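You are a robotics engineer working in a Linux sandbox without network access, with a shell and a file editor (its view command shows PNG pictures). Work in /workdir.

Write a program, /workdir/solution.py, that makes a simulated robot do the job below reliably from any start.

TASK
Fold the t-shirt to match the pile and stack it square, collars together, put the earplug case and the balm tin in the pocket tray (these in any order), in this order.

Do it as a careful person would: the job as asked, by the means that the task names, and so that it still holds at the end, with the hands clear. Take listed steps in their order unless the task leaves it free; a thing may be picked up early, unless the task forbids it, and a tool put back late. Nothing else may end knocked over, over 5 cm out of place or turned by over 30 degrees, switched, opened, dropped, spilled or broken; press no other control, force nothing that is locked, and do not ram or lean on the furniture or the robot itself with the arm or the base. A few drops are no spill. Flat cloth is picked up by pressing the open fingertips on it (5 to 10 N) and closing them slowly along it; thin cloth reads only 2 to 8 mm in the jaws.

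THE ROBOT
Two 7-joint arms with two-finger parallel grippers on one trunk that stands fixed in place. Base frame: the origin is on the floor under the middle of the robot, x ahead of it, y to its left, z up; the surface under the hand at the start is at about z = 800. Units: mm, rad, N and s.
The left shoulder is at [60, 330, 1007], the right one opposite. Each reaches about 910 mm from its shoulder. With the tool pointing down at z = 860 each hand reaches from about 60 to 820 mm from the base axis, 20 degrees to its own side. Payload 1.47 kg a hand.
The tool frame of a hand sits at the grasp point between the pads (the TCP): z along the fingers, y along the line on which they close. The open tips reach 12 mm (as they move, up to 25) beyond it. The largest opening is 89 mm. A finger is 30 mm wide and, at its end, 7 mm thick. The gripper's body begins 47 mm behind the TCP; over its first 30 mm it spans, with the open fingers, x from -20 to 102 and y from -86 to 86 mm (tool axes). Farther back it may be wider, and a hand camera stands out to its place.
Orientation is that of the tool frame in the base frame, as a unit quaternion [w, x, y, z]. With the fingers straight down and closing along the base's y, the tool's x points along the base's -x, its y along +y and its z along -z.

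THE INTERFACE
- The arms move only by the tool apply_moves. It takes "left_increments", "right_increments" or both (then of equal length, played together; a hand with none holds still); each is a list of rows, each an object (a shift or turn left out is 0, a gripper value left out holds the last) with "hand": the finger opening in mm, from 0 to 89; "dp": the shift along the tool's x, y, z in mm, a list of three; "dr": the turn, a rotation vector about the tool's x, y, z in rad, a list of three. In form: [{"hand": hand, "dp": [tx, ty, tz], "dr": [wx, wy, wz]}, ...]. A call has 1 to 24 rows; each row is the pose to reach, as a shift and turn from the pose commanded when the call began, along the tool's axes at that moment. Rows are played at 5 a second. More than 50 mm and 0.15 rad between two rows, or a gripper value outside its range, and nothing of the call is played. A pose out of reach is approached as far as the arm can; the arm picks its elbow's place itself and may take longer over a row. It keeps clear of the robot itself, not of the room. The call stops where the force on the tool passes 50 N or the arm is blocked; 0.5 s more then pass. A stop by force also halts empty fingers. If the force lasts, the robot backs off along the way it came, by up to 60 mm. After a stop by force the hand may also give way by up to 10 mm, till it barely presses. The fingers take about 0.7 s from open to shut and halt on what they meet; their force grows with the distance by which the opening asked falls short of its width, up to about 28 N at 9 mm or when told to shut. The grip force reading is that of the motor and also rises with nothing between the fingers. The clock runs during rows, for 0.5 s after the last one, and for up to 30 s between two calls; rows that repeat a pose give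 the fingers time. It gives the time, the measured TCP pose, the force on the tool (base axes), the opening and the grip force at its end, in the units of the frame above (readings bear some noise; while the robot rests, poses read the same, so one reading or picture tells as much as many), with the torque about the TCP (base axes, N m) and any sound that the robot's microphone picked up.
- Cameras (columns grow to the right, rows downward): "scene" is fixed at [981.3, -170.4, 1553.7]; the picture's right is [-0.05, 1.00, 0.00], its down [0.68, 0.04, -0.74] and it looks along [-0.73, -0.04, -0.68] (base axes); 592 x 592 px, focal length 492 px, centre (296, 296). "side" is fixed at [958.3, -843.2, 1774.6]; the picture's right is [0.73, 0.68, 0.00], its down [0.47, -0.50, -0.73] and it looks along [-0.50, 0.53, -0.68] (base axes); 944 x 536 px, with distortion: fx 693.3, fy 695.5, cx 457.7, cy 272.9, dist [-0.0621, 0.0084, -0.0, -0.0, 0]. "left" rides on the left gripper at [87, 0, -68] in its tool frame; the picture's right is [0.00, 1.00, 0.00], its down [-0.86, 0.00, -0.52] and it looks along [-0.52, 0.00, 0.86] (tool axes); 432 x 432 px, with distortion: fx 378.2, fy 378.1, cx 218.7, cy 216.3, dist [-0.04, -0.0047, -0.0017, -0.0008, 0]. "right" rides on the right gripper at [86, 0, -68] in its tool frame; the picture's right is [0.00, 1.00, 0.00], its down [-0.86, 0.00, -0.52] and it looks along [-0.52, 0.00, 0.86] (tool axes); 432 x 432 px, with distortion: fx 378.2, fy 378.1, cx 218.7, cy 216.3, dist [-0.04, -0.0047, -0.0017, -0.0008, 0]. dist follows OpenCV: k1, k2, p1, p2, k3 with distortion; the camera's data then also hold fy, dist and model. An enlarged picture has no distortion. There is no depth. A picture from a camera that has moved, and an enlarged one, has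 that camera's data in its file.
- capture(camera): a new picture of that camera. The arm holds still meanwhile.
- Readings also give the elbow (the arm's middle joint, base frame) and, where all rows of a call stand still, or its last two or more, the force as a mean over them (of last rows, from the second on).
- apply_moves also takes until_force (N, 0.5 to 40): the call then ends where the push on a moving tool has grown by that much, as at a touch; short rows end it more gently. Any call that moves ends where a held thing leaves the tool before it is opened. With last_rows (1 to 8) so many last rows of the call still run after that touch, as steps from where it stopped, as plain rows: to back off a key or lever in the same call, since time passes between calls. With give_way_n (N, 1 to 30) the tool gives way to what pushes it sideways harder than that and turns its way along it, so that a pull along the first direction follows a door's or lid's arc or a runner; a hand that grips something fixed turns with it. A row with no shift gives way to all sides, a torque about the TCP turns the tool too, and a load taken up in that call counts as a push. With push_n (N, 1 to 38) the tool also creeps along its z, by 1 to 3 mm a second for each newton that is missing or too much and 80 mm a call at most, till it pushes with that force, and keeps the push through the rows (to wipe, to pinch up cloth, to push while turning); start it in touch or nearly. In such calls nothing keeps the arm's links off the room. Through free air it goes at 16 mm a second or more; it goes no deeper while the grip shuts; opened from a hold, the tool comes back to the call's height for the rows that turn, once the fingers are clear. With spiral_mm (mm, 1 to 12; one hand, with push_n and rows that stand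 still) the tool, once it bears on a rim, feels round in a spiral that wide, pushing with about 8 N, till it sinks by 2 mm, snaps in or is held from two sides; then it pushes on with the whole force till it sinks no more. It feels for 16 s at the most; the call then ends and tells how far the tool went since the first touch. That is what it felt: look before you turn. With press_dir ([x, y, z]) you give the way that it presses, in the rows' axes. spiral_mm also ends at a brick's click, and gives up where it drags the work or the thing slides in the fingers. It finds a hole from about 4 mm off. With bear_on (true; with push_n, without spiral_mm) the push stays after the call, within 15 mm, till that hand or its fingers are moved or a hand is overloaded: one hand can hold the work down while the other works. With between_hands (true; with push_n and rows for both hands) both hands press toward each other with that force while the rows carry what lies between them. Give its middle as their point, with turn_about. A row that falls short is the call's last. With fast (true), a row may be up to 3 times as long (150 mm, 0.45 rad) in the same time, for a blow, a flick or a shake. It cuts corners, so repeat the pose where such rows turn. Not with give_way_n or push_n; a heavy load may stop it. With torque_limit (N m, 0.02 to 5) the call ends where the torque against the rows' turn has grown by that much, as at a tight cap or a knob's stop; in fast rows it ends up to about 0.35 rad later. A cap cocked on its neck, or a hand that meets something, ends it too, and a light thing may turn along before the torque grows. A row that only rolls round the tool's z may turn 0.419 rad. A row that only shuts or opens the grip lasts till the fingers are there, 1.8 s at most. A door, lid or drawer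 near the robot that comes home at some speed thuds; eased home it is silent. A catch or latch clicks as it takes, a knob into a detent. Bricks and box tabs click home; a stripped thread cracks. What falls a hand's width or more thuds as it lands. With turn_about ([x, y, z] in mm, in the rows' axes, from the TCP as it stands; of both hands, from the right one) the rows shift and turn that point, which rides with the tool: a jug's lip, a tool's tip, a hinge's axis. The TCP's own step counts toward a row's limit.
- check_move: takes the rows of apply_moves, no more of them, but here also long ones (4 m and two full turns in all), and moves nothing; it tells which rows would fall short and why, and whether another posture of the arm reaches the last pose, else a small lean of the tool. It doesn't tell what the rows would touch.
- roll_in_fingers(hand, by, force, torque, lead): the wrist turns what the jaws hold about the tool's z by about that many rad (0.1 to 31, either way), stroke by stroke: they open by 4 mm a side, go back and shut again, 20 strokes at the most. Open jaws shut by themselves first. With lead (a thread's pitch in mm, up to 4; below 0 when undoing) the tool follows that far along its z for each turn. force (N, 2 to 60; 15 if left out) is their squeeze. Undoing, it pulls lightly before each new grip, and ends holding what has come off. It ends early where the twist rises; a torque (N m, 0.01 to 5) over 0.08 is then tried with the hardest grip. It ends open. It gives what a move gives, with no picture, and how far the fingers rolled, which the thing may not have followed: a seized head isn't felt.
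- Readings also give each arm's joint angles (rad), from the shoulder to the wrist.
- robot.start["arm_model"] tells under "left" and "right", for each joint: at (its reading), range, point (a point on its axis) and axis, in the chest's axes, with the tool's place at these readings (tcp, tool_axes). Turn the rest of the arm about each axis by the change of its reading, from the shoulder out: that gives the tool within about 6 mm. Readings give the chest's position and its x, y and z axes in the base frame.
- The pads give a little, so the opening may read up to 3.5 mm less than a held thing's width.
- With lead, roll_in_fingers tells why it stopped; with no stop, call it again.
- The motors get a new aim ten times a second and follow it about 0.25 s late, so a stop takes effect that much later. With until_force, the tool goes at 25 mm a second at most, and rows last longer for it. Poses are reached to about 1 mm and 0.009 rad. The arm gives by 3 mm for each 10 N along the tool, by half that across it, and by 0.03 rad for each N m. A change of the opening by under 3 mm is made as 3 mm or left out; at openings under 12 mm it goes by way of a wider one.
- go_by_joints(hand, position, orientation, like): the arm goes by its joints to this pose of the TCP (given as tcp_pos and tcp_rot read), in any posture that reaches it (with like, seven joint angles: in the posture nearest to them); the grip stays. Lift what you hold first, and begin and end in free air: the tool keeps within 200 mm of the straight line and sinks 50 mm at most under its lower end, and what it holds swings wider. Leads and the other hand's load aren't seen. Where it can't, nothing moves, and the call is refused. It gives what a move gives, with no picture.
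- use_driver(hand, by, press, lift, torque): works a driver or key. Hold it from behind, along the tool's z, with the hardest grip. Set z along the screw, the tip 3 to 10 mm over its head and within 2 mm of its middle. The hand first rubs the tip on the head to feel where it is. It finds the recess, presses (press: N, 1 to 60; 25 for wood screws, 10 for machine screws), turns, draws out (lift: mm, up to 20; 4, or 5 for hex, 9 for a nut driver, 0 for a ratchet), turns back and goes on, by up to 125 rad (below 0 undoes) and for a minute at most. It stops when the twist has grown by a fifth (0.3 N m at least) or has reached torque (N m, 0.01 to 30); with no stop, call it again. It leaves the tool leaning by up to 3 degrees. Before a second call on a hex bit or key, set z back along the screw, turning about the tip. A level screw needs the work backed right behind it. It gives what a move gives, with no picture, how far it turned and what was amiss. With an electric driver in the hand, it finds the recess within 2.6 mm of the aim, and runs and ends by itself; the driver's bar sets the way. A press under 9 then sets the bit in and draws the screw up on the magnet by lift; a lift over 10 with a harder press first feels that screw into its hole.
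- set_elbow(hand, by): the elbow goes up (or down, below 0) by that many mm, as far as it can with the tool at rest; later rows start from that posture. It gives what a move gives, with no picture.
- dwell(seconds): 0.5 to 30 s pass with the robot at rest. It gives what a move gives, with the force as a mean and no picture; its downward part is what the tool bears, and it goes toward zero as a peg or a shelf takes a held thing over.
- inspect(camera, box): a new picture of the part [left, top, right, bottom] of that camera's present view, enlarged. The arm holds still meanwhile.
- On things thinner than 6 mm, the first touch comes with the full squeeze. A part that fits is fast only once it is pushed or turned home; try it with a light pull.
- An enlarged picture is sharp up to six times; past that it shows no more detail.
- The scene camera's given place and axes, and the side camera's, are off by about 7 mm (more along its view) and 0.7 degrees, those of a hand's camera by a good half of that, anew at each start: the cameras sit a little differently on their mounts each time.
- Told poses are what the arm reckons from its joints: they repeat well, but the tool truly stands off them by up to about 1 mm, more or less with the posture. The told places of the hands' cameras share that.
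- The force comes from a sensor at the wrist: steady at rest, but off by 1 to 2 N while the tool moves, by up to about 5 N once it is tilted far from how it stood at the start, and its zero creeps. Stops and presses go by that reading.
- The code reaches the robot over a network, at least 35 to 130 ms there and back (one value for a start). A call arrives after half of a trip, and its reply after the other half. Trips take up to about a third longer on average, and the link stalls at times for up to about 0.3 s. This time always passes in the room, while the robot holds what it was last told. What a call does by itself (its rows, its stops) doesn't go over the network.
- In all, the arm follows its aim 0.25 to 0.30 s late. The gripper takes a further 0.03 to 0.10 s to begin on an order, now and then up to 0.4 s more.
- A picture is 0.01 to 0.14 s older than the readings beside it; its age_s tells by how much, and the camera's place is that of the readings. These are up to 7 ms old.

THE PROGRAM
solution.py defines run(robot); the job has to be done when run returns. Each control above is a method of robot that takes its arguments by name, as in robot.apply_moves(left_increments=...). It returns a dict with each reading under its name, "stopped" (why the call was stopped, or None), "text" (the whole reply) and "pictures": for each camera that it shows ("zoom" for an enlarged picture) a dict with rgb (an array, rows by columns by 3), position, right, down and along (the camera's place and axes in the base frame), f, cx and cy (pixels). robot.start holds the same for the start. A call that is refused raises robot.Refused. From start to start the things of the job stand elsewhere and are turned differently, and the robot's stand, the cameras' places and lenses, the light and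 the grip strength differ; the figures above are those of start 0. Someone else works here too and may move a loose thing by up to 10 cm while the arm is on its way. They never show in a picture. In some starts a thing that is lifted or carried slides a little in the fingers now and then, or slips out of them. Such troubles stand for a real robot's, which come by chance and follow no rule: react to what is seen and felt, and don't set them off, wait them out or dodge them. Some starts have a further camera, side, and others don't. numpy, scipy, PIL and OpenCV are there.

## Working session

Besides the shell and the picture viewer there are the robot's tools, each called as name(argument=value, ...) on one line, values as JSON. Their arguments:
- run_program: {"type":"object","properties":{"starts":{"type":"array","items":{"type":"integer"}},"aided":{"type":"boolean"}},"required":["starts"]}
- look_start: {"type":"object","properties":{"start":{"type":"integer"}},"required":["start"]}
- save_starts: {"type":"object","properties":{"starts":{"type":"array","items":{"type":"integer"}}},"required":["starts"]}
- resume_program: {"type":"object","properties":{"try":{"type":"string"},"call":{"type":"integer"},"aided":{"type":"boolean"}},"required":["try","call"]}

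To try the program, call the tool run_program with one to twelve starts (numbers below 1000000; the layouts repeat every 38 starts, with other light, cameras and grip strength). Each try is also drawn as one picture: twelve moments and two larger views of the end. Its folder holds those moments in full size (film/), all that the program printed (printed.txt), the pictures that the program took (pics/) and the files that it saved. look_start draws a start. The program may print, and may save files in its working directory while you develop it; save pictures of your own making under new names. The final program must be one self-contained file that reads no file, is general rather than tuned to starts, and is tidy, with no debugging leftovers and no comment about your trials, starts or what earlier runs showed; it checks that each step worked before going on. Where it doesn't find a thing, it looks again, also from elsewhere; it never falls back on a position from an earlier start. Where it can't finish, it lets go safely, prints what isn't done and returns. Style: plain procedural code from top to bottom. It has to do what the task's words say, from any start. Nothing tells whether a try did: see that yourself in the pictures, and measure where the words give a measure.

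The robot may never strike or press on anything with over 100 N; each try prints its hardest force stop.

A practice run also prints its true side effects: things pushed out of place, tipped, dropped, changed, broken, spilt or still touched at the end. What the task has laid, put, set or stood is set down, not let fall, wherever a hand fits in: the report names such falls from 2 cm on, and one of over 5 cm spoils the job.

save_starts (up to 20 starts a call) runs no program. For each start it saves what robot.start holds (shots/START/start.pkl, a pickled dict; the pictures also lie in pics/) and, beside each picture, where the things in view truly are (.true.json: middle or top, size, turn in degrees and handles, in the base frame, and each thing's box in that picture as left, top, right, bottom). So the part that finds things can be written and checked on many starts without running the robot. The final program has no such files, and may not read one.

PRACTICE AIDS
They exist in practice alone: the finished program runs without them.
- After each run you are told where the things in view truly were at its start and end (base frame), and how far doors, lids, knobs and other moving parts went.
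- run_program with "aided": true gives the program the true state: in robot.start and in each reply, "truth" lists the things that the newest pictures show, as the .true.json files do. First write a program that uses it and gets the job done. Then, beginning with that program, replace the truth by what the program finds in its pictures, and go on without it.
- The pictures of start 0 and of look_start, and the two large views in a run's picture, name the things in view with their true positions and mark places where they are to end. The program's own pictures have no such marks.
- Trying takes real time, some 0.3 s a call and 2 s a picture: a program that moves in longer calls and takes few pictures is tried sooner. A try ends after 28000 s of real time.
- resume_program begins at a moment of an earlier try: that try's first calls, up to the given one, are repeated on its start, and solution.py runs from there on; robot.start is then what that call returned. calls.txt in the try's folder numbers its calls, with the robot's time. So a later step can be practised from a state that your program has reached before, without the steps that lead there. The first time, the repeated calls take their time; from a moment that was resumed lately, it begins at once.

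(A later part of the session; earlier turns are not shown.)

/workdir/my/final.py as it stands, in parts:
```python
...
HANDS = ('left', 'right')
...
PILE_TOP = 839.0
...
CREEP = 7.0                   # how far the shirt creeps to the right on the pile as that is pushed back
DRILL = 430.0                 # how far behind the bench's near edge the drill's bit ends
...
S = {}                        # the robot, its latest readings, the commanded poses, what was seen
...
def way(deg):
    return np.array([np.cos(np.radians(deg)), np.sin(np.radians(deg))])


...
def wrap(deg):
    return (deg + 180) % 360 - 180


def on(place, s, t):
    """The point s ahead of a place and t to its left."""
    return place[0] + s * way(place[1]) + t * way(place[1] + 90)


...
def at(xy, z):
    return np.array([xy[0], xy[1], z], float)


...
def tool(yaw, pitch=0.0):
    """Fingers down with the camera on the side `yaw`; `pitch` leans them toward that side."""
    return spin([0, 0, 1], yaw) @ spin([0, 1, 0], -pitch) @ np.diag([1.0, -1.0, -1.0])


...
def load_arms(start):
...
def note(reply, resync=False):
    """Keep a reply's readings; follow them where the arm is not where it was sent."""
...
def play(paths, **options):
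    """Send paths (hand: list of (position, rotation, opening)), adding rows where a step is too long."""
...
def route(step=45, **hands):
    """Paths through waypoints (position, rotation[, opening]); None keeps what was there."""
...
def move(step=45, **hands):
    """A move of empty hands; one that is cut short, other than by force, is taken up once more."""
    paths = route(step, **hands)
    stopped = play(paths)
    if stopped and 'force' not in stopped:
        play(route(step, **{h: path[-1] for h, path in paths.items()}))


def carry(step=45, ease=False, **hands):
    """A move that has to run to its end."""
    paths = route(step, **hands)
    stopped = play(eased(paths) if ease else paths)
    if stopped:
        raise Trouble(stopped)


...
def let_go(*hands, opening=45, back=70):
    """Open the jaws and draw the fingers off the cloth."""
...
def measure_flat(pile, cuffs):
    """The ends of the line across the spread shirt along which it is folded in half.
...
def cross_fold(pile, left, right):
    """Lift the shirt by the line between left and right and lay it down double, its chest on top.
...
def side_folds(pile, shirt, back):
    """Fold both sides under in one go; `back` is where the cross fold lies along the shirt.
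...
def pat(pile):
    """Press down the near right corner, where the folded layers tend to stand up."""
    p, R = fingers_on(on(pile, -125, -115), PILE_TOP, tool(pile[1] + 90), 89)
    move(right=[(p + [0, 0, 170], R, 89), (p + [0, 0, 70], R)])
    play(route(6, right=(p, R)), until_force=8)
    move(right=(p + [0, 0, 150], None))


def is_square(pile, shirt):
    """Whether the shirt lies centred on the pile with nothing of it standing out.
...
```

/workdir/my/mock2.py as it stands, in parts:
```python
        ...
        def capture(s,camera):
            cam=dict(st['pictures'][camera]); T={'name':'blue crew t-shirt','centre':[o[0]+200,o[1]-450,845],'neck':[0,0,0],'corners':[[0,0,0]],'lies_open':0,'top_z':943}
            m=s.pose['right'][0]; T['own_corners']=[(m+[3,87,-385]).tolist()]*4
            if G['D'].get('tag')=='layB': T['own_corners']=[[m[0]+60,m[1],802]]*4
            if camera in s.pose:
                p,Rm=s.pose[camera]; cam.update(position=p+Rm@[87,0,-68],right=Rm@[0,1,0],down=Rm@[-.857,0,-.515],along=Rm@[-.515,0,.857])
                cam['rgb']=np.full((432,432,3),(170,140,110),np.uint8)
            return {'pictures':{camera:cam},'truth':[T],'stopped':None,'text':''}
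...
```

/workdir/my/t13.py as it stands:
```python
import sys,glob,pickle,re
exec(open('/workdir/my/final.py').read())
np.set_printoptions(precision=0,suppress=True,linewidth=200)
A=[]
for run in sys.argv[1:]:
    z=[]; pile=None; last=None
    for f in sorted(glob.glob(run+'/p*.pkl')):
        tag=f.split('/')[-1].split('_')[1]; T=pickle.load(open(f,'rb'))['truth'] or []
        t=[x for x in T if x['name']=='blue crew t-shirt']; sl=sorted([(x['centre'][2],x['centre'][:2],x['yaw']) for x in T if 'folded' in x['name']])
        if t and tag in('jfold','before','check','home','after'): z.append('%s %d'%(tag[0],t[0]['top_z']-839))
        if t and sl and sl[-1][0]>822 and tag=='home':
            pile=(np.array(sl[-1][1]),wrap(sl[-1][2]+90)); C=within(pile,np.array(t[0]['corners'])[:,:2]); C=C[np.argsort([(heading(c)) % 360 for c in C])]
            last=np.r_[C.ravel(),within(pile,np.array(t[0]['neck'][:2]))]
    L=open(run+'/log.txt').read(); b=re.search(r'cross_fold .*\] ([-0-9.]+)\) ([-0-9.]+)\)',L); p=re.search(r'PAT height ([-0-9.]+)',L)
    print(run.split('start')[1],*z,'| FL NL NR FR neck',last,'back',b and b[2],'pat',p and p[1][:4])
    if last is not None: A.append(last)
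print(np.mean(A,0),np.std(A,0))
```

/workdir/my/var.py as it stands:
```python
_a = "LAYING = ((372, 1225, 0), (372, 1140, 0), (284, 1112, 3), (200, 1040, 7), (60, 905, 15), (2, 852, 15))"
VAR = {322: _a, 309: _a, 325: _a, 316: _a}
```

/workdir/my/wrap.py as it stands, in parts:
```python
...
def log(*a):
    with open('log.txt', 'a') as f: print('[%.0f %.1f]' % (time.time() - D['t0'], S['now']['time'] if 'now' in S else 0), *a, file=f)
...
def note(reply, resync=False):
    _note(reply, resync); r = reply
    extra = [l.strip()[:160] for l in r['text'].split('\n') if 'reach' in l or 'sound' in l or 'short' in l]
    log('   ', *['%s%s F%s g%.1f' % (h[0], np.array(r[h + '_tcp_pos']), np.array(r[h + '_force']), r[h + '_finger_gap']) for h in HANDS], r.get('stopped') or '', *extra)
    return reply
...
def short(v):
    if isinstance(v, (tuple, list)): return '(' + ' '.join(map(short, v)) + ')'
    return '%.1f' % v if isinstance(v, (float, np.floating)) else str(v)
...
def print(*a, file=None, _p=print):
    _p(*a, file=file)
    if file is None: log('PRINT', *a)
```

View /workdir/my/v.png

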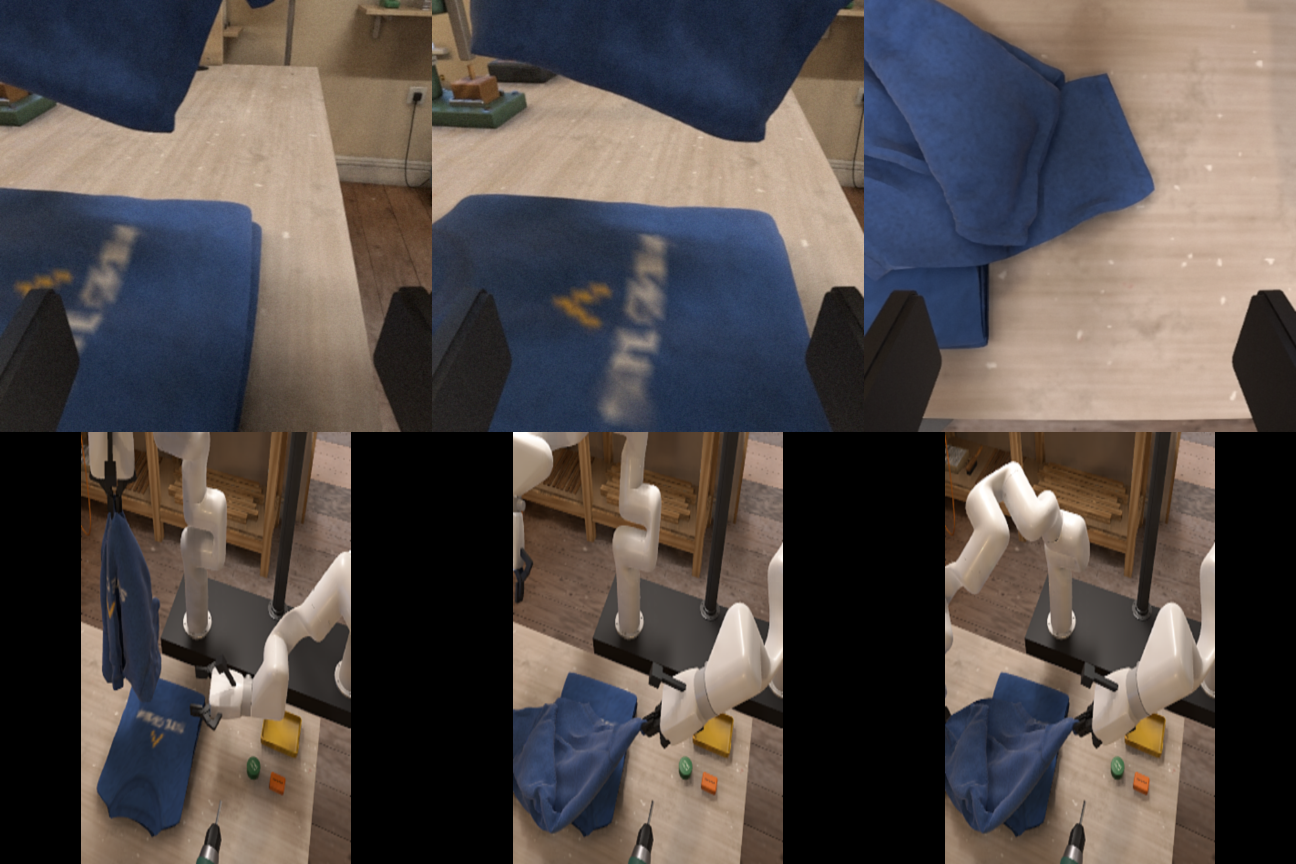

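```bash
cd /workdir; python3 my/pk.py my/v.png 4 'p*_check_right' 850 $(ls -d runs/028_start* | grep -v 325); python3 my/pk.py my/v2.png 4 'p*_lay2_right' 843 $(ls -d runs/028_start* | grep -v 325); python3 my/t13.py $(ls -d runs/028_start* | grep -v 325)
```

```text
306 j 48 c 48 h 47 h 47 | FL NL NR FR neck [ 151.  123. -181.  126. -162. -125.  170. -134.  180.    6.] back -173.6 pat None
309 j 48 c 45 h 45 h 45 | FL NL NR FR neck [ 151.  135. -178.  128. -161. -124.  162. -139.  167.    5.] back -156.3 pat None
311 j 40 c 39 h 39 h 39 | FL NL NR FR neck [ 148.  138. -174.  133. -167. -133.  155. -141.  168.    9.] back -163.1 pat None
312 j 46 c 39 h 37 h 37 | FL NL NR FR neck [ 144.  138. -177.  124. -167. -127.  156. -140.  167.    0.] back -158.3 pat None
314 j 45 c 43 h 39 h 38 | FL NL NR FR neck [ 149.  126. -177.  126. -170. -116.  154. -140.  172.   -3.] back -161.4 pat None
315 j 40 c 37 h 36 h 36 | FL NL NR FR neck [ 148.  129. -177.  125. -170. -125.  151. -134.  167.   -8.] back -164.5 pat None
316 j 44 c 41 h 41 h 41 | FL NL NR FR neck [ 141.  127. -174.  124. -178. -121.  167. -129.  172.    3.] back -161.6 pat None
322 j 54 c 50 h 50 h 50 | FL NL NR FR neck [ 152.  137. -182.  127. -157. -123.  152. -145.  171.   -8.] back -163.1 pat None
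327 j 40 c 40 h 40 h 41 | FL NL NR FR neck [ 146.  134. -174.  138. -167. -131.  158. -136.  180.   -3.] back -169.1 pat None
331 j 58 c 54 h 53 h 53 | FL NL NR FR neck [ 143.  141. -178.  122. -162. -106.  159. -128.  170.    1.] back -172.1 pat None
336 j 41 c 38 h 38 h 38 | FL NL NR FR neck [ 163.  123. -167.  130. -172. -117.  150. -135.  163.   -3.] back -156.3 pat None
[ 149.  132. -176.  128. -167. -123.  158. -136.  171.   -0.] [6. 6. 4. 4. 6. 7. 6. 5. 5. 5.]
```

View /workdir/my/v.png

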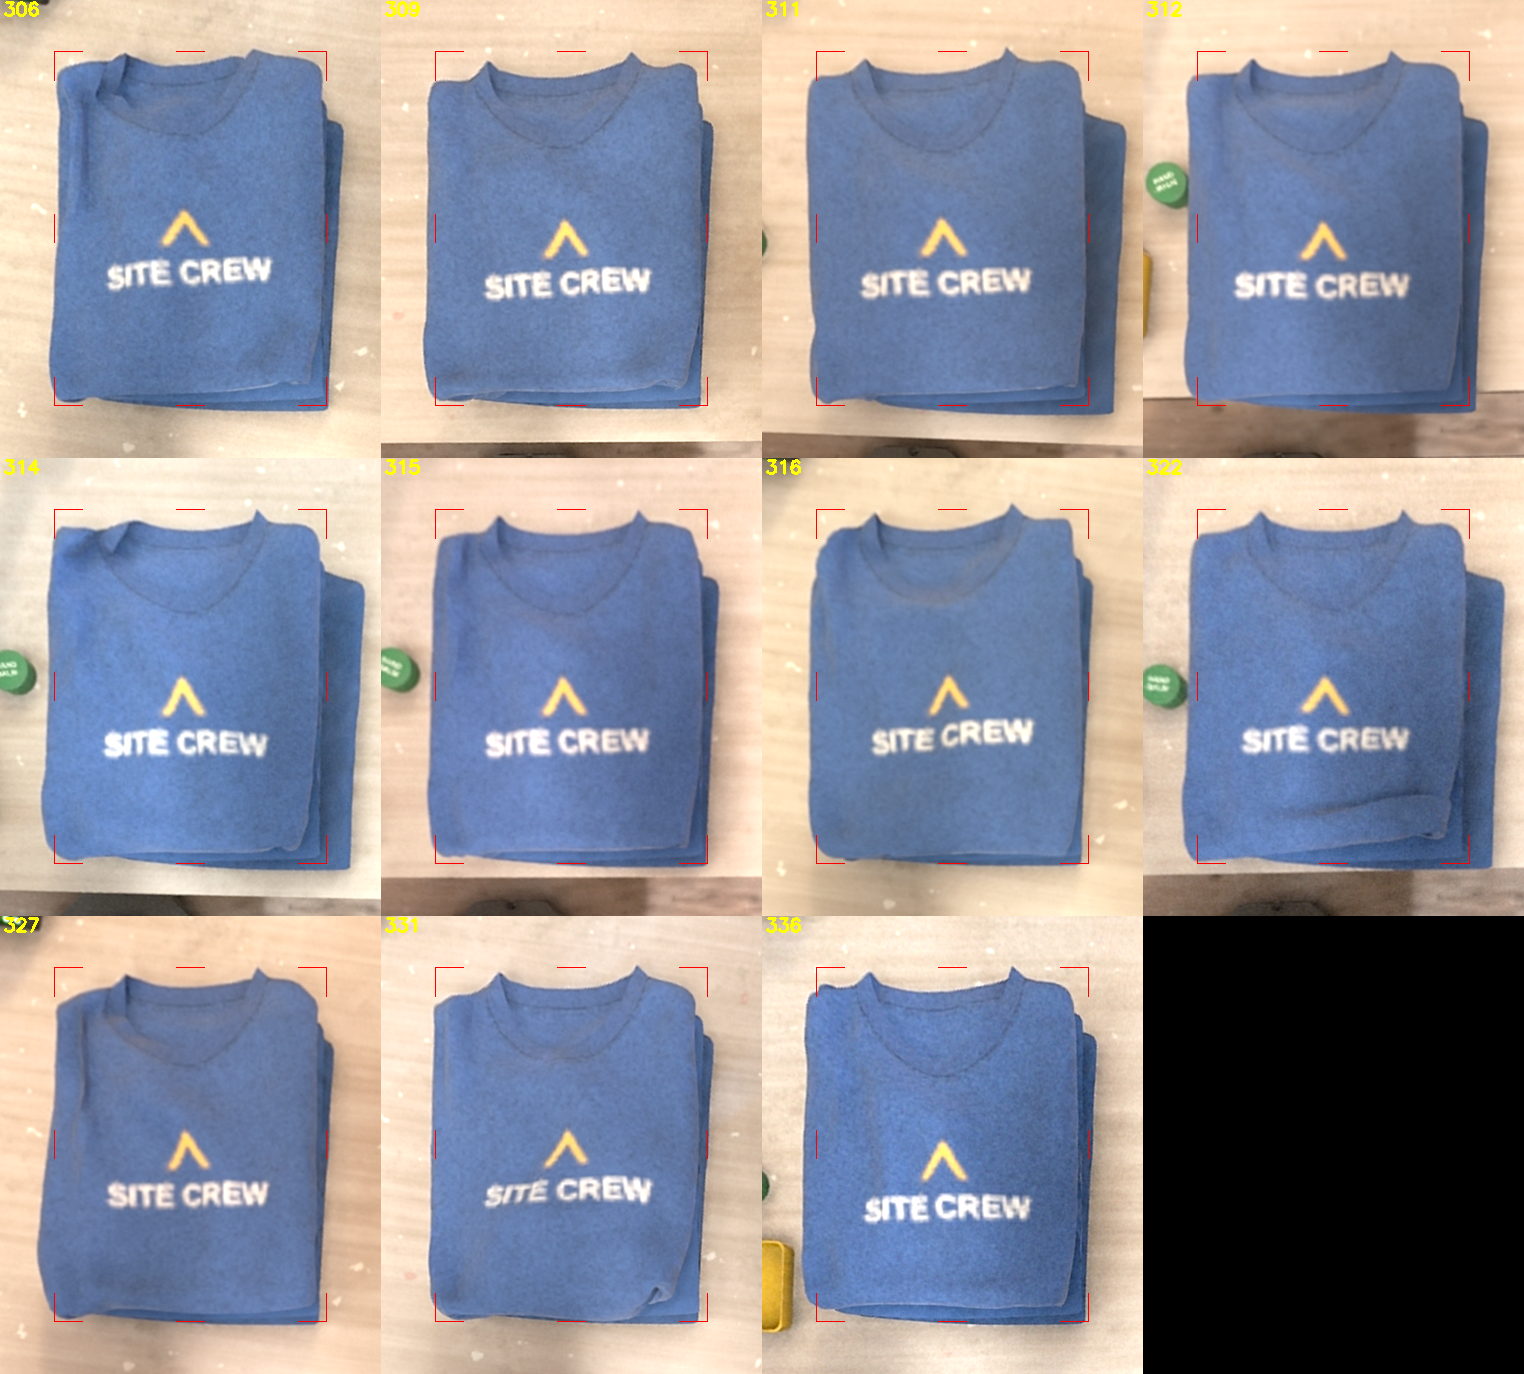

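View /workdir/my/v2.png

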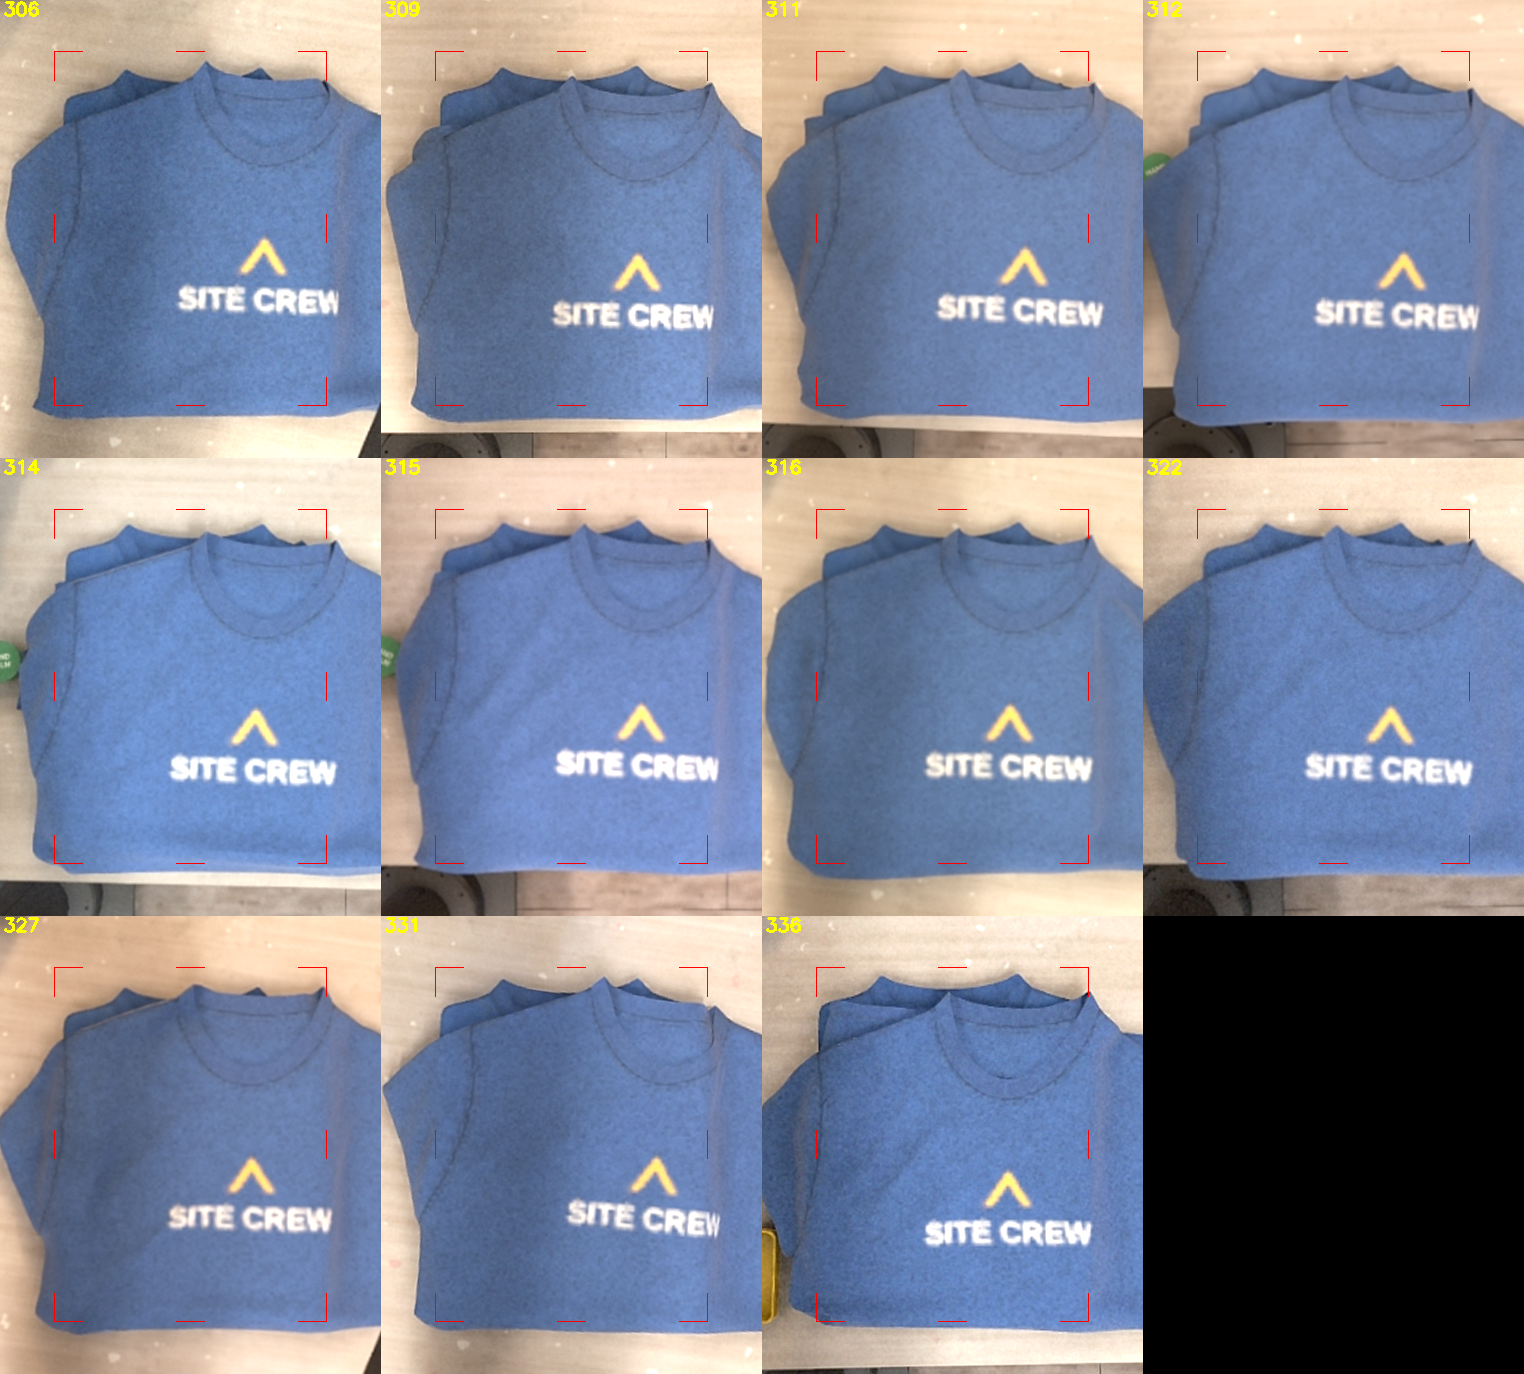

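```bash
cd /workdir; tail -14 runs/028_start325/calls.txt; cat my/exp.py; cat my/x.py | head -40
```

```text
50 100.0 s apply_moves
51 100.8 s apply_moves
52 103.3 s apply_moves
53 106.3 s apply_moves
54 106.4 s capture
55 110.0 s apply_moves
56 111.0 s apply_moves
57 111.7 s apply_moves
58 113.7 s apply_moves
59 117.7 s apply_moves
60 119.6 s apply_moves
61 122.6 s apply_moves
62 126.8 s apply_moves
63 128.9 s apply_moves

# ================================================================ experiment harness
import re
def setup(robot, src):
    S.update(robot=robot, skew={h: np.zeros(2) for h in HANDS})
    k = int(src.split('start')[1])
    note(robot.start, True)
    load_arms(pickle.load(open('/workdir/shots/%d/start.pkl' % (k % 38), 'rb')))
    L = open('/workdir/runs/%s/log.txt' % src).read()
    def place(name):
        m = re.search(r'RESULT %s \(+\[([^\]]*)\] ([-0-9.]+)\)( [-0-9.]+)?' % name, L)
        return (np.array(m[1].split(), float), float(m[2])), float(m[3] or 0)
    import glob
    first = pickle.load(open(sorted(glob.glob('/workdir/runs/%s/p*_right.pkl' % src))[0], 'rb')); last = pickle.load(open(sorted(glob.glob('/workdir/runs/%s/p*_right.pkl' % src))[-1], 'rb'))
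    S['skew']['right'] = np.array([last['cx'] - first['cx'], last['cy'] - first['cy']])
    pile = place('place_pile')[0]; shirt, back = place('cross_fold')
    D['tp'] = re.search(r'RESULT place_pile .*true pile \(\[([^\]]*)\] ([-0-9.]+)\)', L); D['tp'] = (np.array(D['tp'][1].split(), float), float(D['tp'][2]))
    return (on(pile, 0, CREEP), pile[1]), shirt, back
def state(tag):
    t = truth()
    if t:
        pile = true_pile() or D['tp']
        C = within(pile, np.array(t['corners'])[:, :2]); C = C[np.argsort([heading(c) % 360 for c in C])]
        print(tag, 'top', t['top_z'] - 839, 'mean', t['centre'][2] - 839, 'FL NL NR FR', C.ravel(), 'neck', within(pile, np.array(t['neck'][:2])),
              'own', *[np.r_[within(pile, np.array(c[:2])), c[2] - 839] for c in t['own_corners']])
def snap(tag, xy, z, size=330, cams=('scene', 'side')):
    from PIL import Image
    st = pickle.load(open('/workdir/runs/%s/../../shots/%d/start.pkl' % (SRC, int(SRC.split('start')[1]) % 38), 'rb'))
    for c in cams:
        try:
            cam = S['robot'].capture(camera=c)['pictures'][c]
        except Exception: continue
        cam = dict(cam); cam.update({key: np.asarray(cam[key], float) for key in ('position', 'right', 'down', 'along')})
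        p = at(xy, z); u = project(cam, p); r = size * cam['f'] / ((p - cam['position']) @ cam['along']); H, W = cam['rgb'].shape[:2]
        box = [int(max(u[0] - r, 0)), int(max(u[1] - r, 0)), int(min(u[0] + r, W - 1)), int(min(u[1] + r, H - 1))]
        r = S['robot'].inspect(camera=c, box=box); D['truth'] = r.get('truth'); D['n'] += 1
        Image.fromarray(r['pictures']['zoom']['rgb']).save('z%02d_%s_%s.png' % (D['n'], tag, c))
    state(tag)
def views(pile, tag):
    D['tag'] = tag + 'low'
    move(right=(at(on(pile, -60, -330), 1010), tool(pile[1] + 90, 75), 89)); photo('right'); state(tag)
    move(right=(at(on(pile, -120, -250), 1080), tool(pile[1] + 60, 40)))
    D['tag'] = tag + 'top'; look_down(on(pile, -25, -20), 580, pile[1] + 37, behind=200)
def run(robot):
    try: experiment(*setup(robot, SRC))
    except Exception:
        import traceback; print(traceback.format_exc())
    raise SystemExit
SRC = '023_start228'
STROKES = ([((None, 70, 25), (None, 70, 0)), ((None, 304, 55), (None, 296, -20)),
            ((195, 434, 55), (140, 426, -40)), ((195, 520, 55), (140, 512, -40))],
           [((135, 440, 55), (80, 432, -40)), ((55, 384, 55), (0, 376, -40)), ((-105, 327, 55), (-160, 319, -40)), ((-160, 287, 55), (-215, 279, -40))],
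           [((-105, 259, 55), (-135, 251, -40)), ((-25, 168, 44), (-35, 168, -20)),
            ((71, 72, 40), (56, 72, 0)), ((126, 25, 35), (111, 25, 4))])
def peek(tag):
    D['truth'] = S['robot'].capture(camera='scene').get('truth'); state(tag)
def pats(pile, spots):
    for s, t in spots:
        p, R = fingers_on(on(pile, s, t), PILE_TOP, tool(pile[1] + 90), 89)
        move(right=[(p + [0, 0, 75], R, 89)])
        play(route(8, right=(p, R)), until_force=8); move(right=(p + [0, 0, 75], None)); peek('pat %d %d' % (s, t))
def experiment(pile, shirt, back):
    global carry
    _c = carry; n = [0]
    def carry(*a, **k):
        _c(*a, **k)
        if len(a) == 2 and a[1] is True:
            n[0] += 1
            if n[0] == 1: peek('lift')
            if n[0] == 2: snap('lay', on(pile, -40, -80), 900, 220)
    side_folds(pile, shirt, back); state('fold'); views(pile, 'a')
    move(right=(at(on(pile, -120, -110), 1020), tool(pile[1] + 90), 89))
    pats(pile, [(-120, -115), (-120, -75), (40, -110)])
```

```bash
cd /workdir; echo 'VAR = {}' > my/var.py; cat > my/x2.py <<'E'
def run(robot):
    S.update(robot=robot, skew={h: np.zeros(2) for h in HANDS})
    note(robot.start, True)
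    load_arms(pickle.load(open('/workdir/shots/%d/start.pkl' % (325 % 38), 'rb')))
    pile = (np.array([534., -317]), 3.4); aside = -80
    mid = (S['left'][0] + S['right'][0]) / 2; u = S['left'][0] - S['right'][0]; u /= np.linalg.norm(u)
    def peek(tag):
        r = S['robot'].capture(camera='side'); t = [x for x in r.get('truth') or [] if x['name'] == 'blue crew t-shirt']
        print(tag, 'time', r['time'], [(h, r[h + '_force'], r[h + '_finger_gap'], r[h + '_grip_force']) for h in HANDS], 'pinch', [S[h][0] + 18 * S[h][1][:, 2] for h in HANDS])
        if t: print('   own', np.array(t[0]['own_corners']).ravel())
    try:
        peek('start')
        S['robot'].capture(camera='left'); S['robot'].capture(camera='right')
        for half in (335, 350, 358, 364, 370, 376, 382, 388, 394):
            stopped = play(route(6, left=(mid + half * u, None), right=(mid - half * u, None)))
            peek('half %d %s' % (half, stopped))
            if stopped: break
    except Exception:
        import traceback; print(traceback.format_exc())
    raise SystemExit
E
cat my/final.py my/wrap.py my/var.py my/x2.py > solution.py; ls shots | head -50 | tr '\n' ' '
```

```text
0 1 10 11 12 13 14 15 16 17 18 19 2 20 21 22 23 24 25 26 27 28 29 3 30 31 32 33 34 35 36 37 4 5 6 7 8 9 
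```

resume_program(try="028_start325", call=60, aided=true)

```text
start 325: the program ran to its end; ended at 120 s after 1 calls; force stops 0; side effects: crew pile was pushed out of place; crew tee is still touched; picture: runs/029_start325/film.png
truly, at the start (base frame, mm): blue crew t-shirt middle [403.0, -479.0, 845.0], its own corners (two of the hem, then the upper outer ends) [[295.0, -484.0, 808.0], [414.0, -473.0, 801.0], [297.0, -539.0, 802.0], [332.0, -417.0, 801.0]], the middle of its top edge [529.0, -516.0, 803.0], 11% lying open; earplug case middle [479.0, 99.0, 810.0], turned -91.0 degrees; pocket tray top [349.0, 88.0, 804.0], turned -90.0 degrees; balm tin middle [468.0, 16.0, 810.0], turned -125.0 degrees; drill driver chuck middle [737.0, -40.0, 1007.0], turned to -0.0 degrees (shut 0.0, open 360.0); pocket tray middle [349.0, 88.0, 812.0], turned -90.0 degrees; drill driver trigger middle [832.0, -40.0, 959.0], slid to -0.0 (shut 0.0, open 8.0); drill driver middle [845.0, -40.0, 944.0], turned 90.0 degrees; drill driver direction switch middle [862.0, -44.0, 974.0], slid to 0.0 (shut 0.0, open 8.0); drill driver battery release button middle [806.0, -40.0, 838.0], slid to -0.0 (shut 0.0, open 4.0)
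truly, at the end (base frame, mm): blue crew t-shirt middle [365.0, -402.0, 1147.0], its own corners (two of the hem, then the upper outer ends) [[431.0, -255.0, 862.0], [264.0, -554.0, 859.0], [389.0, -718.0, 1331.0], [330.0, -93.0, 1312.0]], the middle of its top edge [352.0, -397.0, 1160.0], 17% lying open; earplug case middle [479.0, 99.0, 810.0], turned -91.0 degrees; pocket tray top [349.0, 88.0, 804.0], turned -90.0 degrees; balm tin middle [468.0, 16.0, 810.0], turned -125.0 degrees
truly, parts that move: drill driver chuck turns from 0 (shut) to 360 (open) degrees: -0 at the start, -0 to -0 on the way, -0 at the end; drill driver trigger slides from 0 (shut) to 8 (open) mm: -0 at the start, -0 to -0 on the way, -0 at the end; drill driver direction switch slides from 0 (shut) to 8 (open) mm: 0 at the start, 0 to 0 on the way, 0 at the end; drill driver battery release button slides from 0 (shut) to 4 (open) mm: -0 at the start, -0 to -0 on the way, -0 at the end
Traceback (most recent call last):
  File "solution.py", line 1136, in run
    peek('start')
    ~~~~^^^^^^^^^
  File "solution.py", line 1133, in peek
    print(tag, 'time', r['time'], [(h, r[h + '_force'], r[h + '_finger_gap'], r[h + '_grip_force']) for h in HANDS], 'pinch', [S[h][0] + 18 * S[h][1][:, 2] for h in HANDS])
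                       ~^^^^^^^^
KeyError: 'time'
```

```bash
cd /workdir; sed -i "s/print(tag, 'time', r\['time'\], \[(h, r\[h + '_force'\], r\[h + '_finger_gap'\], r\[h + '_grip_force'\]) for h in HANDS\]/r = S['now']; print(tag, 'time', r['time'], [(h, r[h + '_force'], r[h + '_finger_gap'], r[h + '_grip_force']) for h in HANDS]/" my/x2.py; cat my/final.py my/wrap.py my/var.py my/x2.py > solution.py; grep -n "time" my/x2.py
```

```text
9:        r = S['now']; print(tag, 'time', r['time'], [(h, r[h + '_force'], r[h + '_finger_gap'], r[h + '_grip_force']) for h in HANDS], 'pinch', [S[h][0] + 18 * S[h][1][:, 2] for h in HANDS])
```

resume_program(try="028_start325", call=60, aided=true)

```text
start 325: the program ran to its end; ended at 125 s after 11 calls; force stops 0; side effects: crew pile was pushed out of place; crew tee is still touched; picture: runs/030_start325/film.png
truly, at the start (base frame, mm): blue crew t-shirt middle [403.0, -479.0, 845.0], its own corners (two of the hem, then the upper outer ends) [[295.0, -484.0, 808.0], [414.0, -473.0, 801.0], [297.0, -539.0, 802.0], [332.0, -417.0, 801.0]], the middle of its top edge [529.0, -516.0, 803.0], 11% lying open; earplug case middle [479.0, 99.0, 810.0], turned -91.0 degrees; pocket tray top [349.0, 88.0, 804.0], turned -90.0 degrees; balm tin middle [468.0, 16.0, 810.0], turned -125.0 degrees; drill driver chuck middle [737.0, -40.0, 1007.0], turned to -0.0 degrees (shut 0.0, open 360.0); pocket tray middle [349.0, 88.0, 812.0], turned -90.0 degrees; drill driver trigger middle [832.0, -40.0, 959.0], slid to -0.0 (shut 0.0, open 8.0); drill driver middle [845.0, -40.0, 944.0], turned 90.0 degrees; drill driver direction switch middle [862.0, -44.0, 974.0], slid to 0.0 (shut 0.0, open 8.0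); drill driver battery release button middle [806.0, -40.0, 838.0], slid to -0.0 (shut 0.0, open 4.0)
truly, at the end (base frame, mm): blue crew t-shirt middle [404.0, -670.0, 980.0], its own corners (two of the hem, then the upper outer ends) [[374.0, -473.0, 838.0], [401.0, -875.0, 841.0], [395.0, -768.0, 1333.0], [341.0, -446.0, 805.0]], the middle of its top edge [389.0, -742.0, 995.0], 13% lying open; earplug case middle [479.0, 99.0, 810.0], turned -91.0 degrees; pocket tray top [349.0, 88.0, 804.0], turned -90.0 degrees; balm tin middle [468.0, 16.0, 810.0], turned -125.0 degrees
truly, parts that move: drill driver chuck turns from 0 (shut) to 360 (open) degrees: -0 at the start, -0 to -0 on the way, -0 at the end; drill driver trigger slides from 0 (shut) to 8 (open) mm: -0 at the start, -0 to -0 on the way, -0 at the end; drill driver direction switch slides from 0 (shut) to 8 (open) mm: 0 at the start, 0 to 0 on the way, 0 at the end; drill driver battery release button slides from 0 (shut) to 4 (open) mm: -0 at the start, -0 to -0 on the way, -0 at the end
start time 119.6 [('left', [-1.4, -0.5, -1.6], 4.8, 3.1), ('right', [0.0, 0.4, -1.4], 3.8, 28.1)] pinch [array([ 334., -106., 1338.]), array([ 385., -717., 1339.])]
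   own [ 406. -309.  870.  259. -549.  858.  389. -718. 1331.  329.  -93. 1312.]
half 335 None time 121.1 [('left', [-1.4, -0.7, -1.5], 4.8, 3.6), ('right', [0.0, 0.5, -1.1], 3.8, 27.5)] pinch [array([ 333.,  -87., 1338.]), array([ 386., -737., 1340.])]
   own [ 396. -166.  849.  389. -643.  838.  392. -737. 1332.  328.  -74. 1312.]
half 350 None time 122.5 [('left', [-1.4, -1.5, -1.7], 4.8, 3.0), ('right', [-0.1, 1.3, -1.2], 3.8, 27.7)] pinch [array([ 332.,  -72., 1338.]), array([ 388., -752., 1340.])]
   own [ 387. -165.  862.  389. -640.  845.  394. -753. 1332.  327.  -59. 1313.]
half 358 None time 123.5 [('left', [-1.3, -2.1, -1.7], 4.8, 3.2), ('right', [-0.2, 1.9, -1.3], 3.8, 28.1)] pinch [array([ 331.,  -64., 1338.]), array([ 388., -761., 1340.])]
   own [ 379. -167.  865.  387. -641.  850.  394. -761. 1332.  327.  -51. 1312.]
half 364 stopped in row 2 (left hand): the held thing left the tool; the commanded pose is now the measured one time 124.9 [('left', [-1.6, 0.0, -1.0], 0.0, 23.3), ('right', [0.2, 0.1, -1.7], 3.8, 28.2)] pinch [array([ 331.,  -58., 1340.]), array([ 389., -767., 1341.])]
   own [ 376. -468.  841.  400. -870.  840.  395. -768. 1333.  341. -439.  805.]
```

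```bash
cd /workdir; python3 - <<'E'
import glob,pickle
for r in sorted(glob.glob('runs/02[2-8]_start*')):
    f=sorted(glob.glob(r+'/p*_layB_right.pkl')); a=sorted(glob.glob(r+'/p*_air_left.pkl'))
    if not f or not a: continue
    R=pickle.load(open(f[0],'rb'))['readings']; A=pickle.load(open(a[0],'rb'))['readings']
    print(r[5:],'left',R['left_finger_gap'],R['left_grip_force'],'right(heap)',A['right_finger_gap'],A['right_grip_force'])
E
grep -n "" runs/028_start325/log.txt | sed -n 60,75p | cut -c1-200
```

```text
022_start191 left 4.1 10.2 right(heap) 7.7 23.9
022_start192 left 3.2 28.4 right(heap) 7.2 17.9
022_start194 left 2.8 28.4 right(heap) 7.1 19.1
022_start195 left 3.2 9.1 right(heap) 7.6 24.4
022_start197 left 2.9 27.9 right(heap) 7.3 16.7
022_start200 left 3.2 7.5 right(heap) 7.2 17.8
022_start203 left 4.0 22.9 right(heap) 6.8 18.7
022_start208 left 3.2 25.4 right(heap) 7.2 15.2
022_start212 left 2.7 27.9 right(heap) 7.6 15.0
022_start213 left 2.3 7.9 right(heap) 7.2 10.3
022_start217 left 3.6 27.6 right(heap) 7.6 15.0
022_start221 left 5.2 3.1 right(heap) 7.6 14.2
023_start228 left 4.7 3.7 right(heap) 7.3 18.4
023_start229 left 3.6 27.9 right(heap) 7.1 14.6
023_start232 left 3.6 7.4 right(heap) 7.6 16.2
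023_start236 left 4.3 10.5 right(heap) 7.6 14.2
023_start237 left 2.6 5.9 right(heap) 7.3 16.6
023_start239 left 2.9 3.9 right(heap) 6.7 23.5
023_start241 left 3.3 5.5 right(heap) 7.3 13.4
023_start242 left 2.9 12.4 right(heap) 7.2 15.2
023_start246 left 4.8 3.3 right(heap) 6.9 21.1
023_start247 left 3.1 27.8 right(heap) 6.7 18.6
023_start258 left 3.2 12.4 right(heap) 7.1 14.8
023_start265 left 3.6 28.3 right(heap) 7.2 19.2
027_start268 left 3.9 24.4 right(heap) 7.3 13.4
027_start269 left 3.7 28.2 right(heap) 6.5 23.1
027_start272 left 2.3 28.0 right(heap) 7.2 14.8
027_start274 left 2.5 28.0 right(heap) 7.2 18.3
027_start276 left 3.6 27.5 right(heap) 7.6 17.6
027_start277 left 3.5 27.5 right(heap) 6.4 20.0
027_start281 left 4.0 3.2 right(heap) 7.2 16.1
027_start285 left 3.6 18.4 right(heap) 7.6 15.9
027_start288 left 3.3 28.0 right(heap) 7.3 15.4
027_start290 left 2.7 7.8 right(heap) 7.1 16.8
027_start293 left 3.4 28.3 right(heap) 7.2 15.1
027_start303 left 3.3 5.0 right(heap) 6.9 18.0
028_start306 left 2.7 10.5 right(heap) 7.4 10.9
028_start309 left 3.2 4.6 right(heap) 7.2 20.2
028_start311 left 3.7 7.4 right(heap) 7.1 17.6
028_start312 left 3.2 4.0 right(heap) 7.2 15.3
028_start314 left 2.1 28.2 right(heap) 8.4 28.2
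028_start315 left 2.9 10.4 right(heap) 7.5 15.6
028_start316 left 4.4 7.8 right(heap) 6.8 18.2
028_start322 left 4.0 28.2 right(heap) 7.6 26.3
028_start325 left 4.8 2.9 right(heap) 6.7 17.9
028_start327 left 2.6 10.5 right(heap) 6.9 21.7
028_start331 left 3.6 25.6 right(heap) 7.6 12.9
028_start336 left 2.4 27.4 right(heap) 7.6 14.8
60:[2076 117.7]     l[ 336. -127. 1350.] F[-2. -0. -2.] g4.8 r[ 370. -687. 1350.] F[-0.  0. -1.] g4.8 
61:[2164 119.6]     l[ 333.  -92. 1350.] F[-1. -0. -2.] g4.8 r[ 372. -723. 1350.] F[ 0.  0. -1.] g3.8 
62:[2276 122.6]     l[ 329.  -37. 1350.] F[-1. -0. -1.] g0.0 r[ 375. -778. 1350.] F[ 0. -0. -2.] g3.8 stopped in row 10 (left hand): the held thing left the tool; the commanded pose is now the measure
63:[2276 122.6] PRINT Stopped: the hands do not hold the two cuffs
64:[2276 122.6] ===== giveup
65:[2431 126.8]     l[ 329.  -37. 1350.] F[-1.  0. -1.] g0.0 r[ 408. -777.  900.] F[ 0. -0. -0.] g3.8 
66:[2498 128.9]     l[ 329.  -37. 1350.] F[-2.  0. -1.] g25.0 r[ 408. -777. 1000.] F[ 0.  0. -1.] g29.1 
67:[2498 128.9] RESULT give_up None true pile ([ 533. -316.] 3.0)
68:[2498 128.9] PRINT Not done: the t-shirt folded and stacked square, the pile back in its place, the balm tin in the tray, the earplug case in the tray
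```

```bash
cd /workdir; cat > my/x2.py <<'E'
def run(robot):
    S.update(robot=robot, skew={h: np.zeros(2) for h in HANDS})
    note(robot.start, True)
    load_arms(pickle.load(open('/workdir/shots/%d/start.pkl' % (325 % 38), 'rb')))
    mid = (S['left'][0] + S['right'][0]) / 2; u = S['left'][0] - S['right'][0]; u /= np.linalg.norm(u)
    def peek(tag):
        r = S['now']; print(tag, 'time', r['time'], [(h, r[h + '_force'], r[h + '_finger_gap'], r[h + '_grip_force']) for h in HANDS], r['stopped'])
    try:
        peek('start')
        for seq in ([0, 0], [3, 3, 0, 0], [4, 0], [5, 5, 0, 0]):
            play({'left': [(*S['left'], g) for g in seq]}); peek(str(seq))
            if S['now']['left_grip_force'] > 15: break
        print(S['now']['text'][:1500])
        for half in (350, 364, 370, 376, 382):
            stopped = play(route(6, left=(mid + half * u, None), right=(mid - half * u, None)))
            peek('half %d %s' % (half, stopped))
            if stopped: break
    except Exception:
        import traceback; print(traceback.format_exc())
    raise SystemExit
E
cat my/final.py my/wrap.py my/var.py my/x2.py > solution.py
```

```text
(no output)
```

resume_program(try="028_start325", call=60, aided=true)

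```text
start 325: the program ran to its end; ended at 128 s after 7 calls; force stops 0; side effects: crew pile was pushed out of place; crew tee is still touched; picture: runs/031_start325/film.png
truly, at the start (base frame, mm): blue crew t-shirt middle [403.0, -479.0, 845.0], its own corners (two of the hem, then the upper outer ends) [[295.0, -484.0, 808.0], [414.0, -473.0, 801.0], [297.0, -539.0, 802.0], [332.0, -417.0, 801.0]], the middle of its top edge [529.0, -516.0, 803.0], 11% lying open; earplug case middle [479.0, 99.0, 810.0], turned -91.0 degrees; pocket tray top [349.0, 88.0, 804.0], turned -90.0 degrees; balm tin middle [468.0, 16.0, 810.0], turned -125.0 degrees; drill driver chuck middle [737.0, -40.0, 1007.0], turned to -0.0 degrees (shut 0.0, open 360.0); pocket tray middle [349.0, 88.0, 812.0], turned -90.0 degrees; drill driver trigger middle [832.0, -40.0, 959.0], slid to -0.0 (shut 0.0, open 8.0); drill driver middle [845.0, -40.0, 944.0], turned 90.0 degrees; drill driver direction switch middle [862.0, -44.0, 974.0], slid to 0.0 (shut 0.0, open 8.0); drill driver battery release button middle [806.0, -40.0, 838.0], slid to -0.0 (shut 0.0, open 4.0)
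truly, at the end (base frame, mm): blue crew t-shirt middle [374.0, -407.0, 1204.0], its own corners (two of the hem, then the upper outer ends) [[380.0, -170.0, 885.0], [390.0, -640.0, 873.0], [398.0, -784.0, 1334.0], [327.0, -30.0, 1311.0]], the middle of its top edge [362.0, -403.0, 1248.0], 11% lying open; earplug case middle [479.0, 99.0, 810.0], turned -91.0 degrees; pocket tray top [349.0, 88.0, 804.0], turned -90.0 degrees; balm tin middle [468.0, 16.0, 810.0], turned -125.0 degrees
truly, parts that move: drill driver chuck turns from 0 (shut) to 360 (open) degrees: -0 at the start, -0 to -0 on the way, -0 at the end; drill driver trigger slides from 0 (shut) to 8 (open) mm: -0 at the start, -0 to -0 on the way, -0 at the end; drill driver direction switch slides from 0 (shut) to 8 (open) mm: 0 at the start, 0 to 0 on the way, 0 at the end; drill driver battery release button slides from 0 (shut) to 4 (open) mm: -0 at the start, -0 to -0 on the way, -0 at the end
start time 119.6 [('left', [-1.4, -0.5, -1.6], 4.8, 3.1), ('right', [0.0, 0.4, -1.4], 3.8, 28.1)] None
[0, 0] time 120.6 [('left', [-1.1, -0.5, -1.6], 4.8, 3.4), ('right', [0.0, 0.3, -1.1], 3.8, 27.6)] None
[3, 3, 0, 0] time 122.3 [('left', [-1.6, -0.5, -1.6], 3.5, 28.2), ('right', [-0.3, 0.4, -1.2], 3.8, 27.8)] None
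time: 122.3
left_tcp_pos: [333.3, -92.2, 1350.5]
left_tcp_rot: [0.291, 0.659, -0.62, 0.311]
left_force: [-1.6, -0.5, -1.6]
left_mean force: [-1.49, -0.45, -1.69]
left_ft_torque: [-0.1, -0.17, 0.2]
left_finger_gap: 3.5
left_grip_force: 28.2
left_joint angles: [0.183, -0.29, 0.433, 1.552, 0.791, 1.265, -0.883]
left_elbow: [19.0, 314.9, 1301.1]
right_tcp_pos: [371.4, -722.9, 1350.2]
right_tcp_rot: [0.068, 0.766, 0.466, 0.438]
right_force: [-0.3, 0.4, -1.2]
right_mean force: [0.04, 0.34, -1.23]
right_ft_torque: [0.02, -0.02, 0.04]
right_finger_gap: 3.8
right_grip_force: 27.8
right_joint angles: [-0.866, 0.375, -0.853, 0.827, 1.377, 2.122, -2.072]
right_elbow: [120.0, -462.1, 1267.0]
left joints allow a turn about the tool's z of: [2.269, -4.014]
chest position: [0.0, 0.1, 1007.1]
chest axes: [[1.0, 0.0, 0.0], [0.0, 1.0, 0.0], [0.0, 0.0, 1.0]]
half 350 None time 124.3 [('left', [-1.3, -1.6, -1.4], 3.5, 28.1), ('right', [-0.1, 1.1, -1.3], 3.8, 27.8)] None
half 364 None time 125.5 [('left', [-1.2, -3.4, -1.6], 3.5, 27.9), ('right', [-0.2, 2.6, -1.4], 3.8, 27.8)] None
half 370 None time 126.5 [('left', [-1.0, -4.3, -1.7], 3.5, 28.3), ('right', [0.1, 3.6, -2.0], 3.8, 27.5)] None
half 376 None time 127.5 [('left', [-0.8, -5.4, -1.4], 3.5, 27.4), ('right', [-0.6, 5.3, -1.0], 3.8, 27.7)] None
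half 382 None time 128.5 [('left', [-0.5, -7.2, -1.4], 3.5, 28.1), ('right', [-0.6, 7.2, -1.4], 3.8, 27.7)] None
```

```bash
cd /workdir; python3 - <<'E'
s=open('my/wrap.py').read()
s=s.replace("""'%s%s F%s g%.1f' % (h[0], np.array(r[h + '_tcp_pos']), np.array(r[h + '_force']), r[h + '_finger_gap']) for h in HANDS], r.get('stopped') or '', *extra)""",
"""'%s%s F%s g%.1f' % (h[0], np.array(r[h + '_tcp_pos']), np.array(r[h + '_force']), r[h + '_finger_gap']) for h in HANDS], 'N %.0f %.0f' % (r['left_grip_force'], r['right_grip_force']), r.get('stopped') or '', *extra)""")
open('my/wrap.py','w').write(s)
E
cat > my/x2.py <<'E'
def run(robot):
    S.update(robot=robot, skew={h: np.zeros(2) for h in HANDS})
    note(robot.start, True)
    load_arms(pickle.load(open('/workdir/shots/%d/start.pkl' % (325 % 38), 'rb')))
    import glob
    src = '028_start325'
    first = pickle.load(open(sorted(glob.glob('/workdir/runs/%s/p*_right.pkl' % src))[0], 'rb')); last = pickle.load(open(sorted(glob.glob('/workdir/runs/%s/p*_right.pkl' % src))[-1], 'rb'))
    S['skew']['right'] = np.array([last['cx'] - first['cx'], last['cy'] - first['cy']])
    S['bench'] = np.array([257., -40]); pile = (np.array([534., -317]), 3.4)
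    log('RESULT place_pile', short(pile))
    try:
        play({'left': [(*S['left'], g) for g in (3, 3, 0, 0)]})
        aside = -80
        end = np.clip(S['bench'][0] + DRILL - 100 - on(pile, 0, 273)[0], 60, 130)
        start = max(end - 480, (215 - on(pile, 0, aside + 300)[0]) / way(pile[1])[0])
        def hands(*stops):
            return {h: [(at(on(pile, s, aside + side * half), z), tool(pile[1] + yaw, pitches[HANDS.index(h)]))
                        for s, z, half, *pitches in stops] for h, side, yaw in (('left', 1, -90), ('right', -1, 75))}
        play(route(6, **hands((start + 120, 1350, 370, 50, 40))), until_force=3)
        half = np.linalg.norm(S['left'][0] - S['right'][0]) / 2 - 6
        carry(**hands((start, 1340, half, 50, 40), (start, min(1330, PILE_TOP + 0.93 * (end - start)), half, 50, 40),
                      (end - 120, 965, half, 60, 15), (end, 895, half, 60, 5)))
        let_go('left', 'right')
        move(left=[(S['left'][0] + [-60, 60, 30], None), ([380, 300, 1120], tool(-30, 15), 89)],
             right=[(S['right'][0] + [-30, 0, 80], None), (at(on(pile, 50, -150), 1250), tool(20, 30), 89)])
        cuffs = on(pile, end, aside), pile[1]
        shirt, back = cross_fold(pile, *measure_flat(pile, cuffs))
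        aim = (on(pile, 0, CREEP), pile[1])
        shirt = side_folds(aim, shirt, back)
        pat(aim)
        is_square(aim, shirt)
    except Exception:
        import traceback; print(traceback.format_exc())
    raise SystemExit
E
cat my/final.py my/wrap.py my/var.py my/x2.py > solution.py
```

```text
(no output)
```

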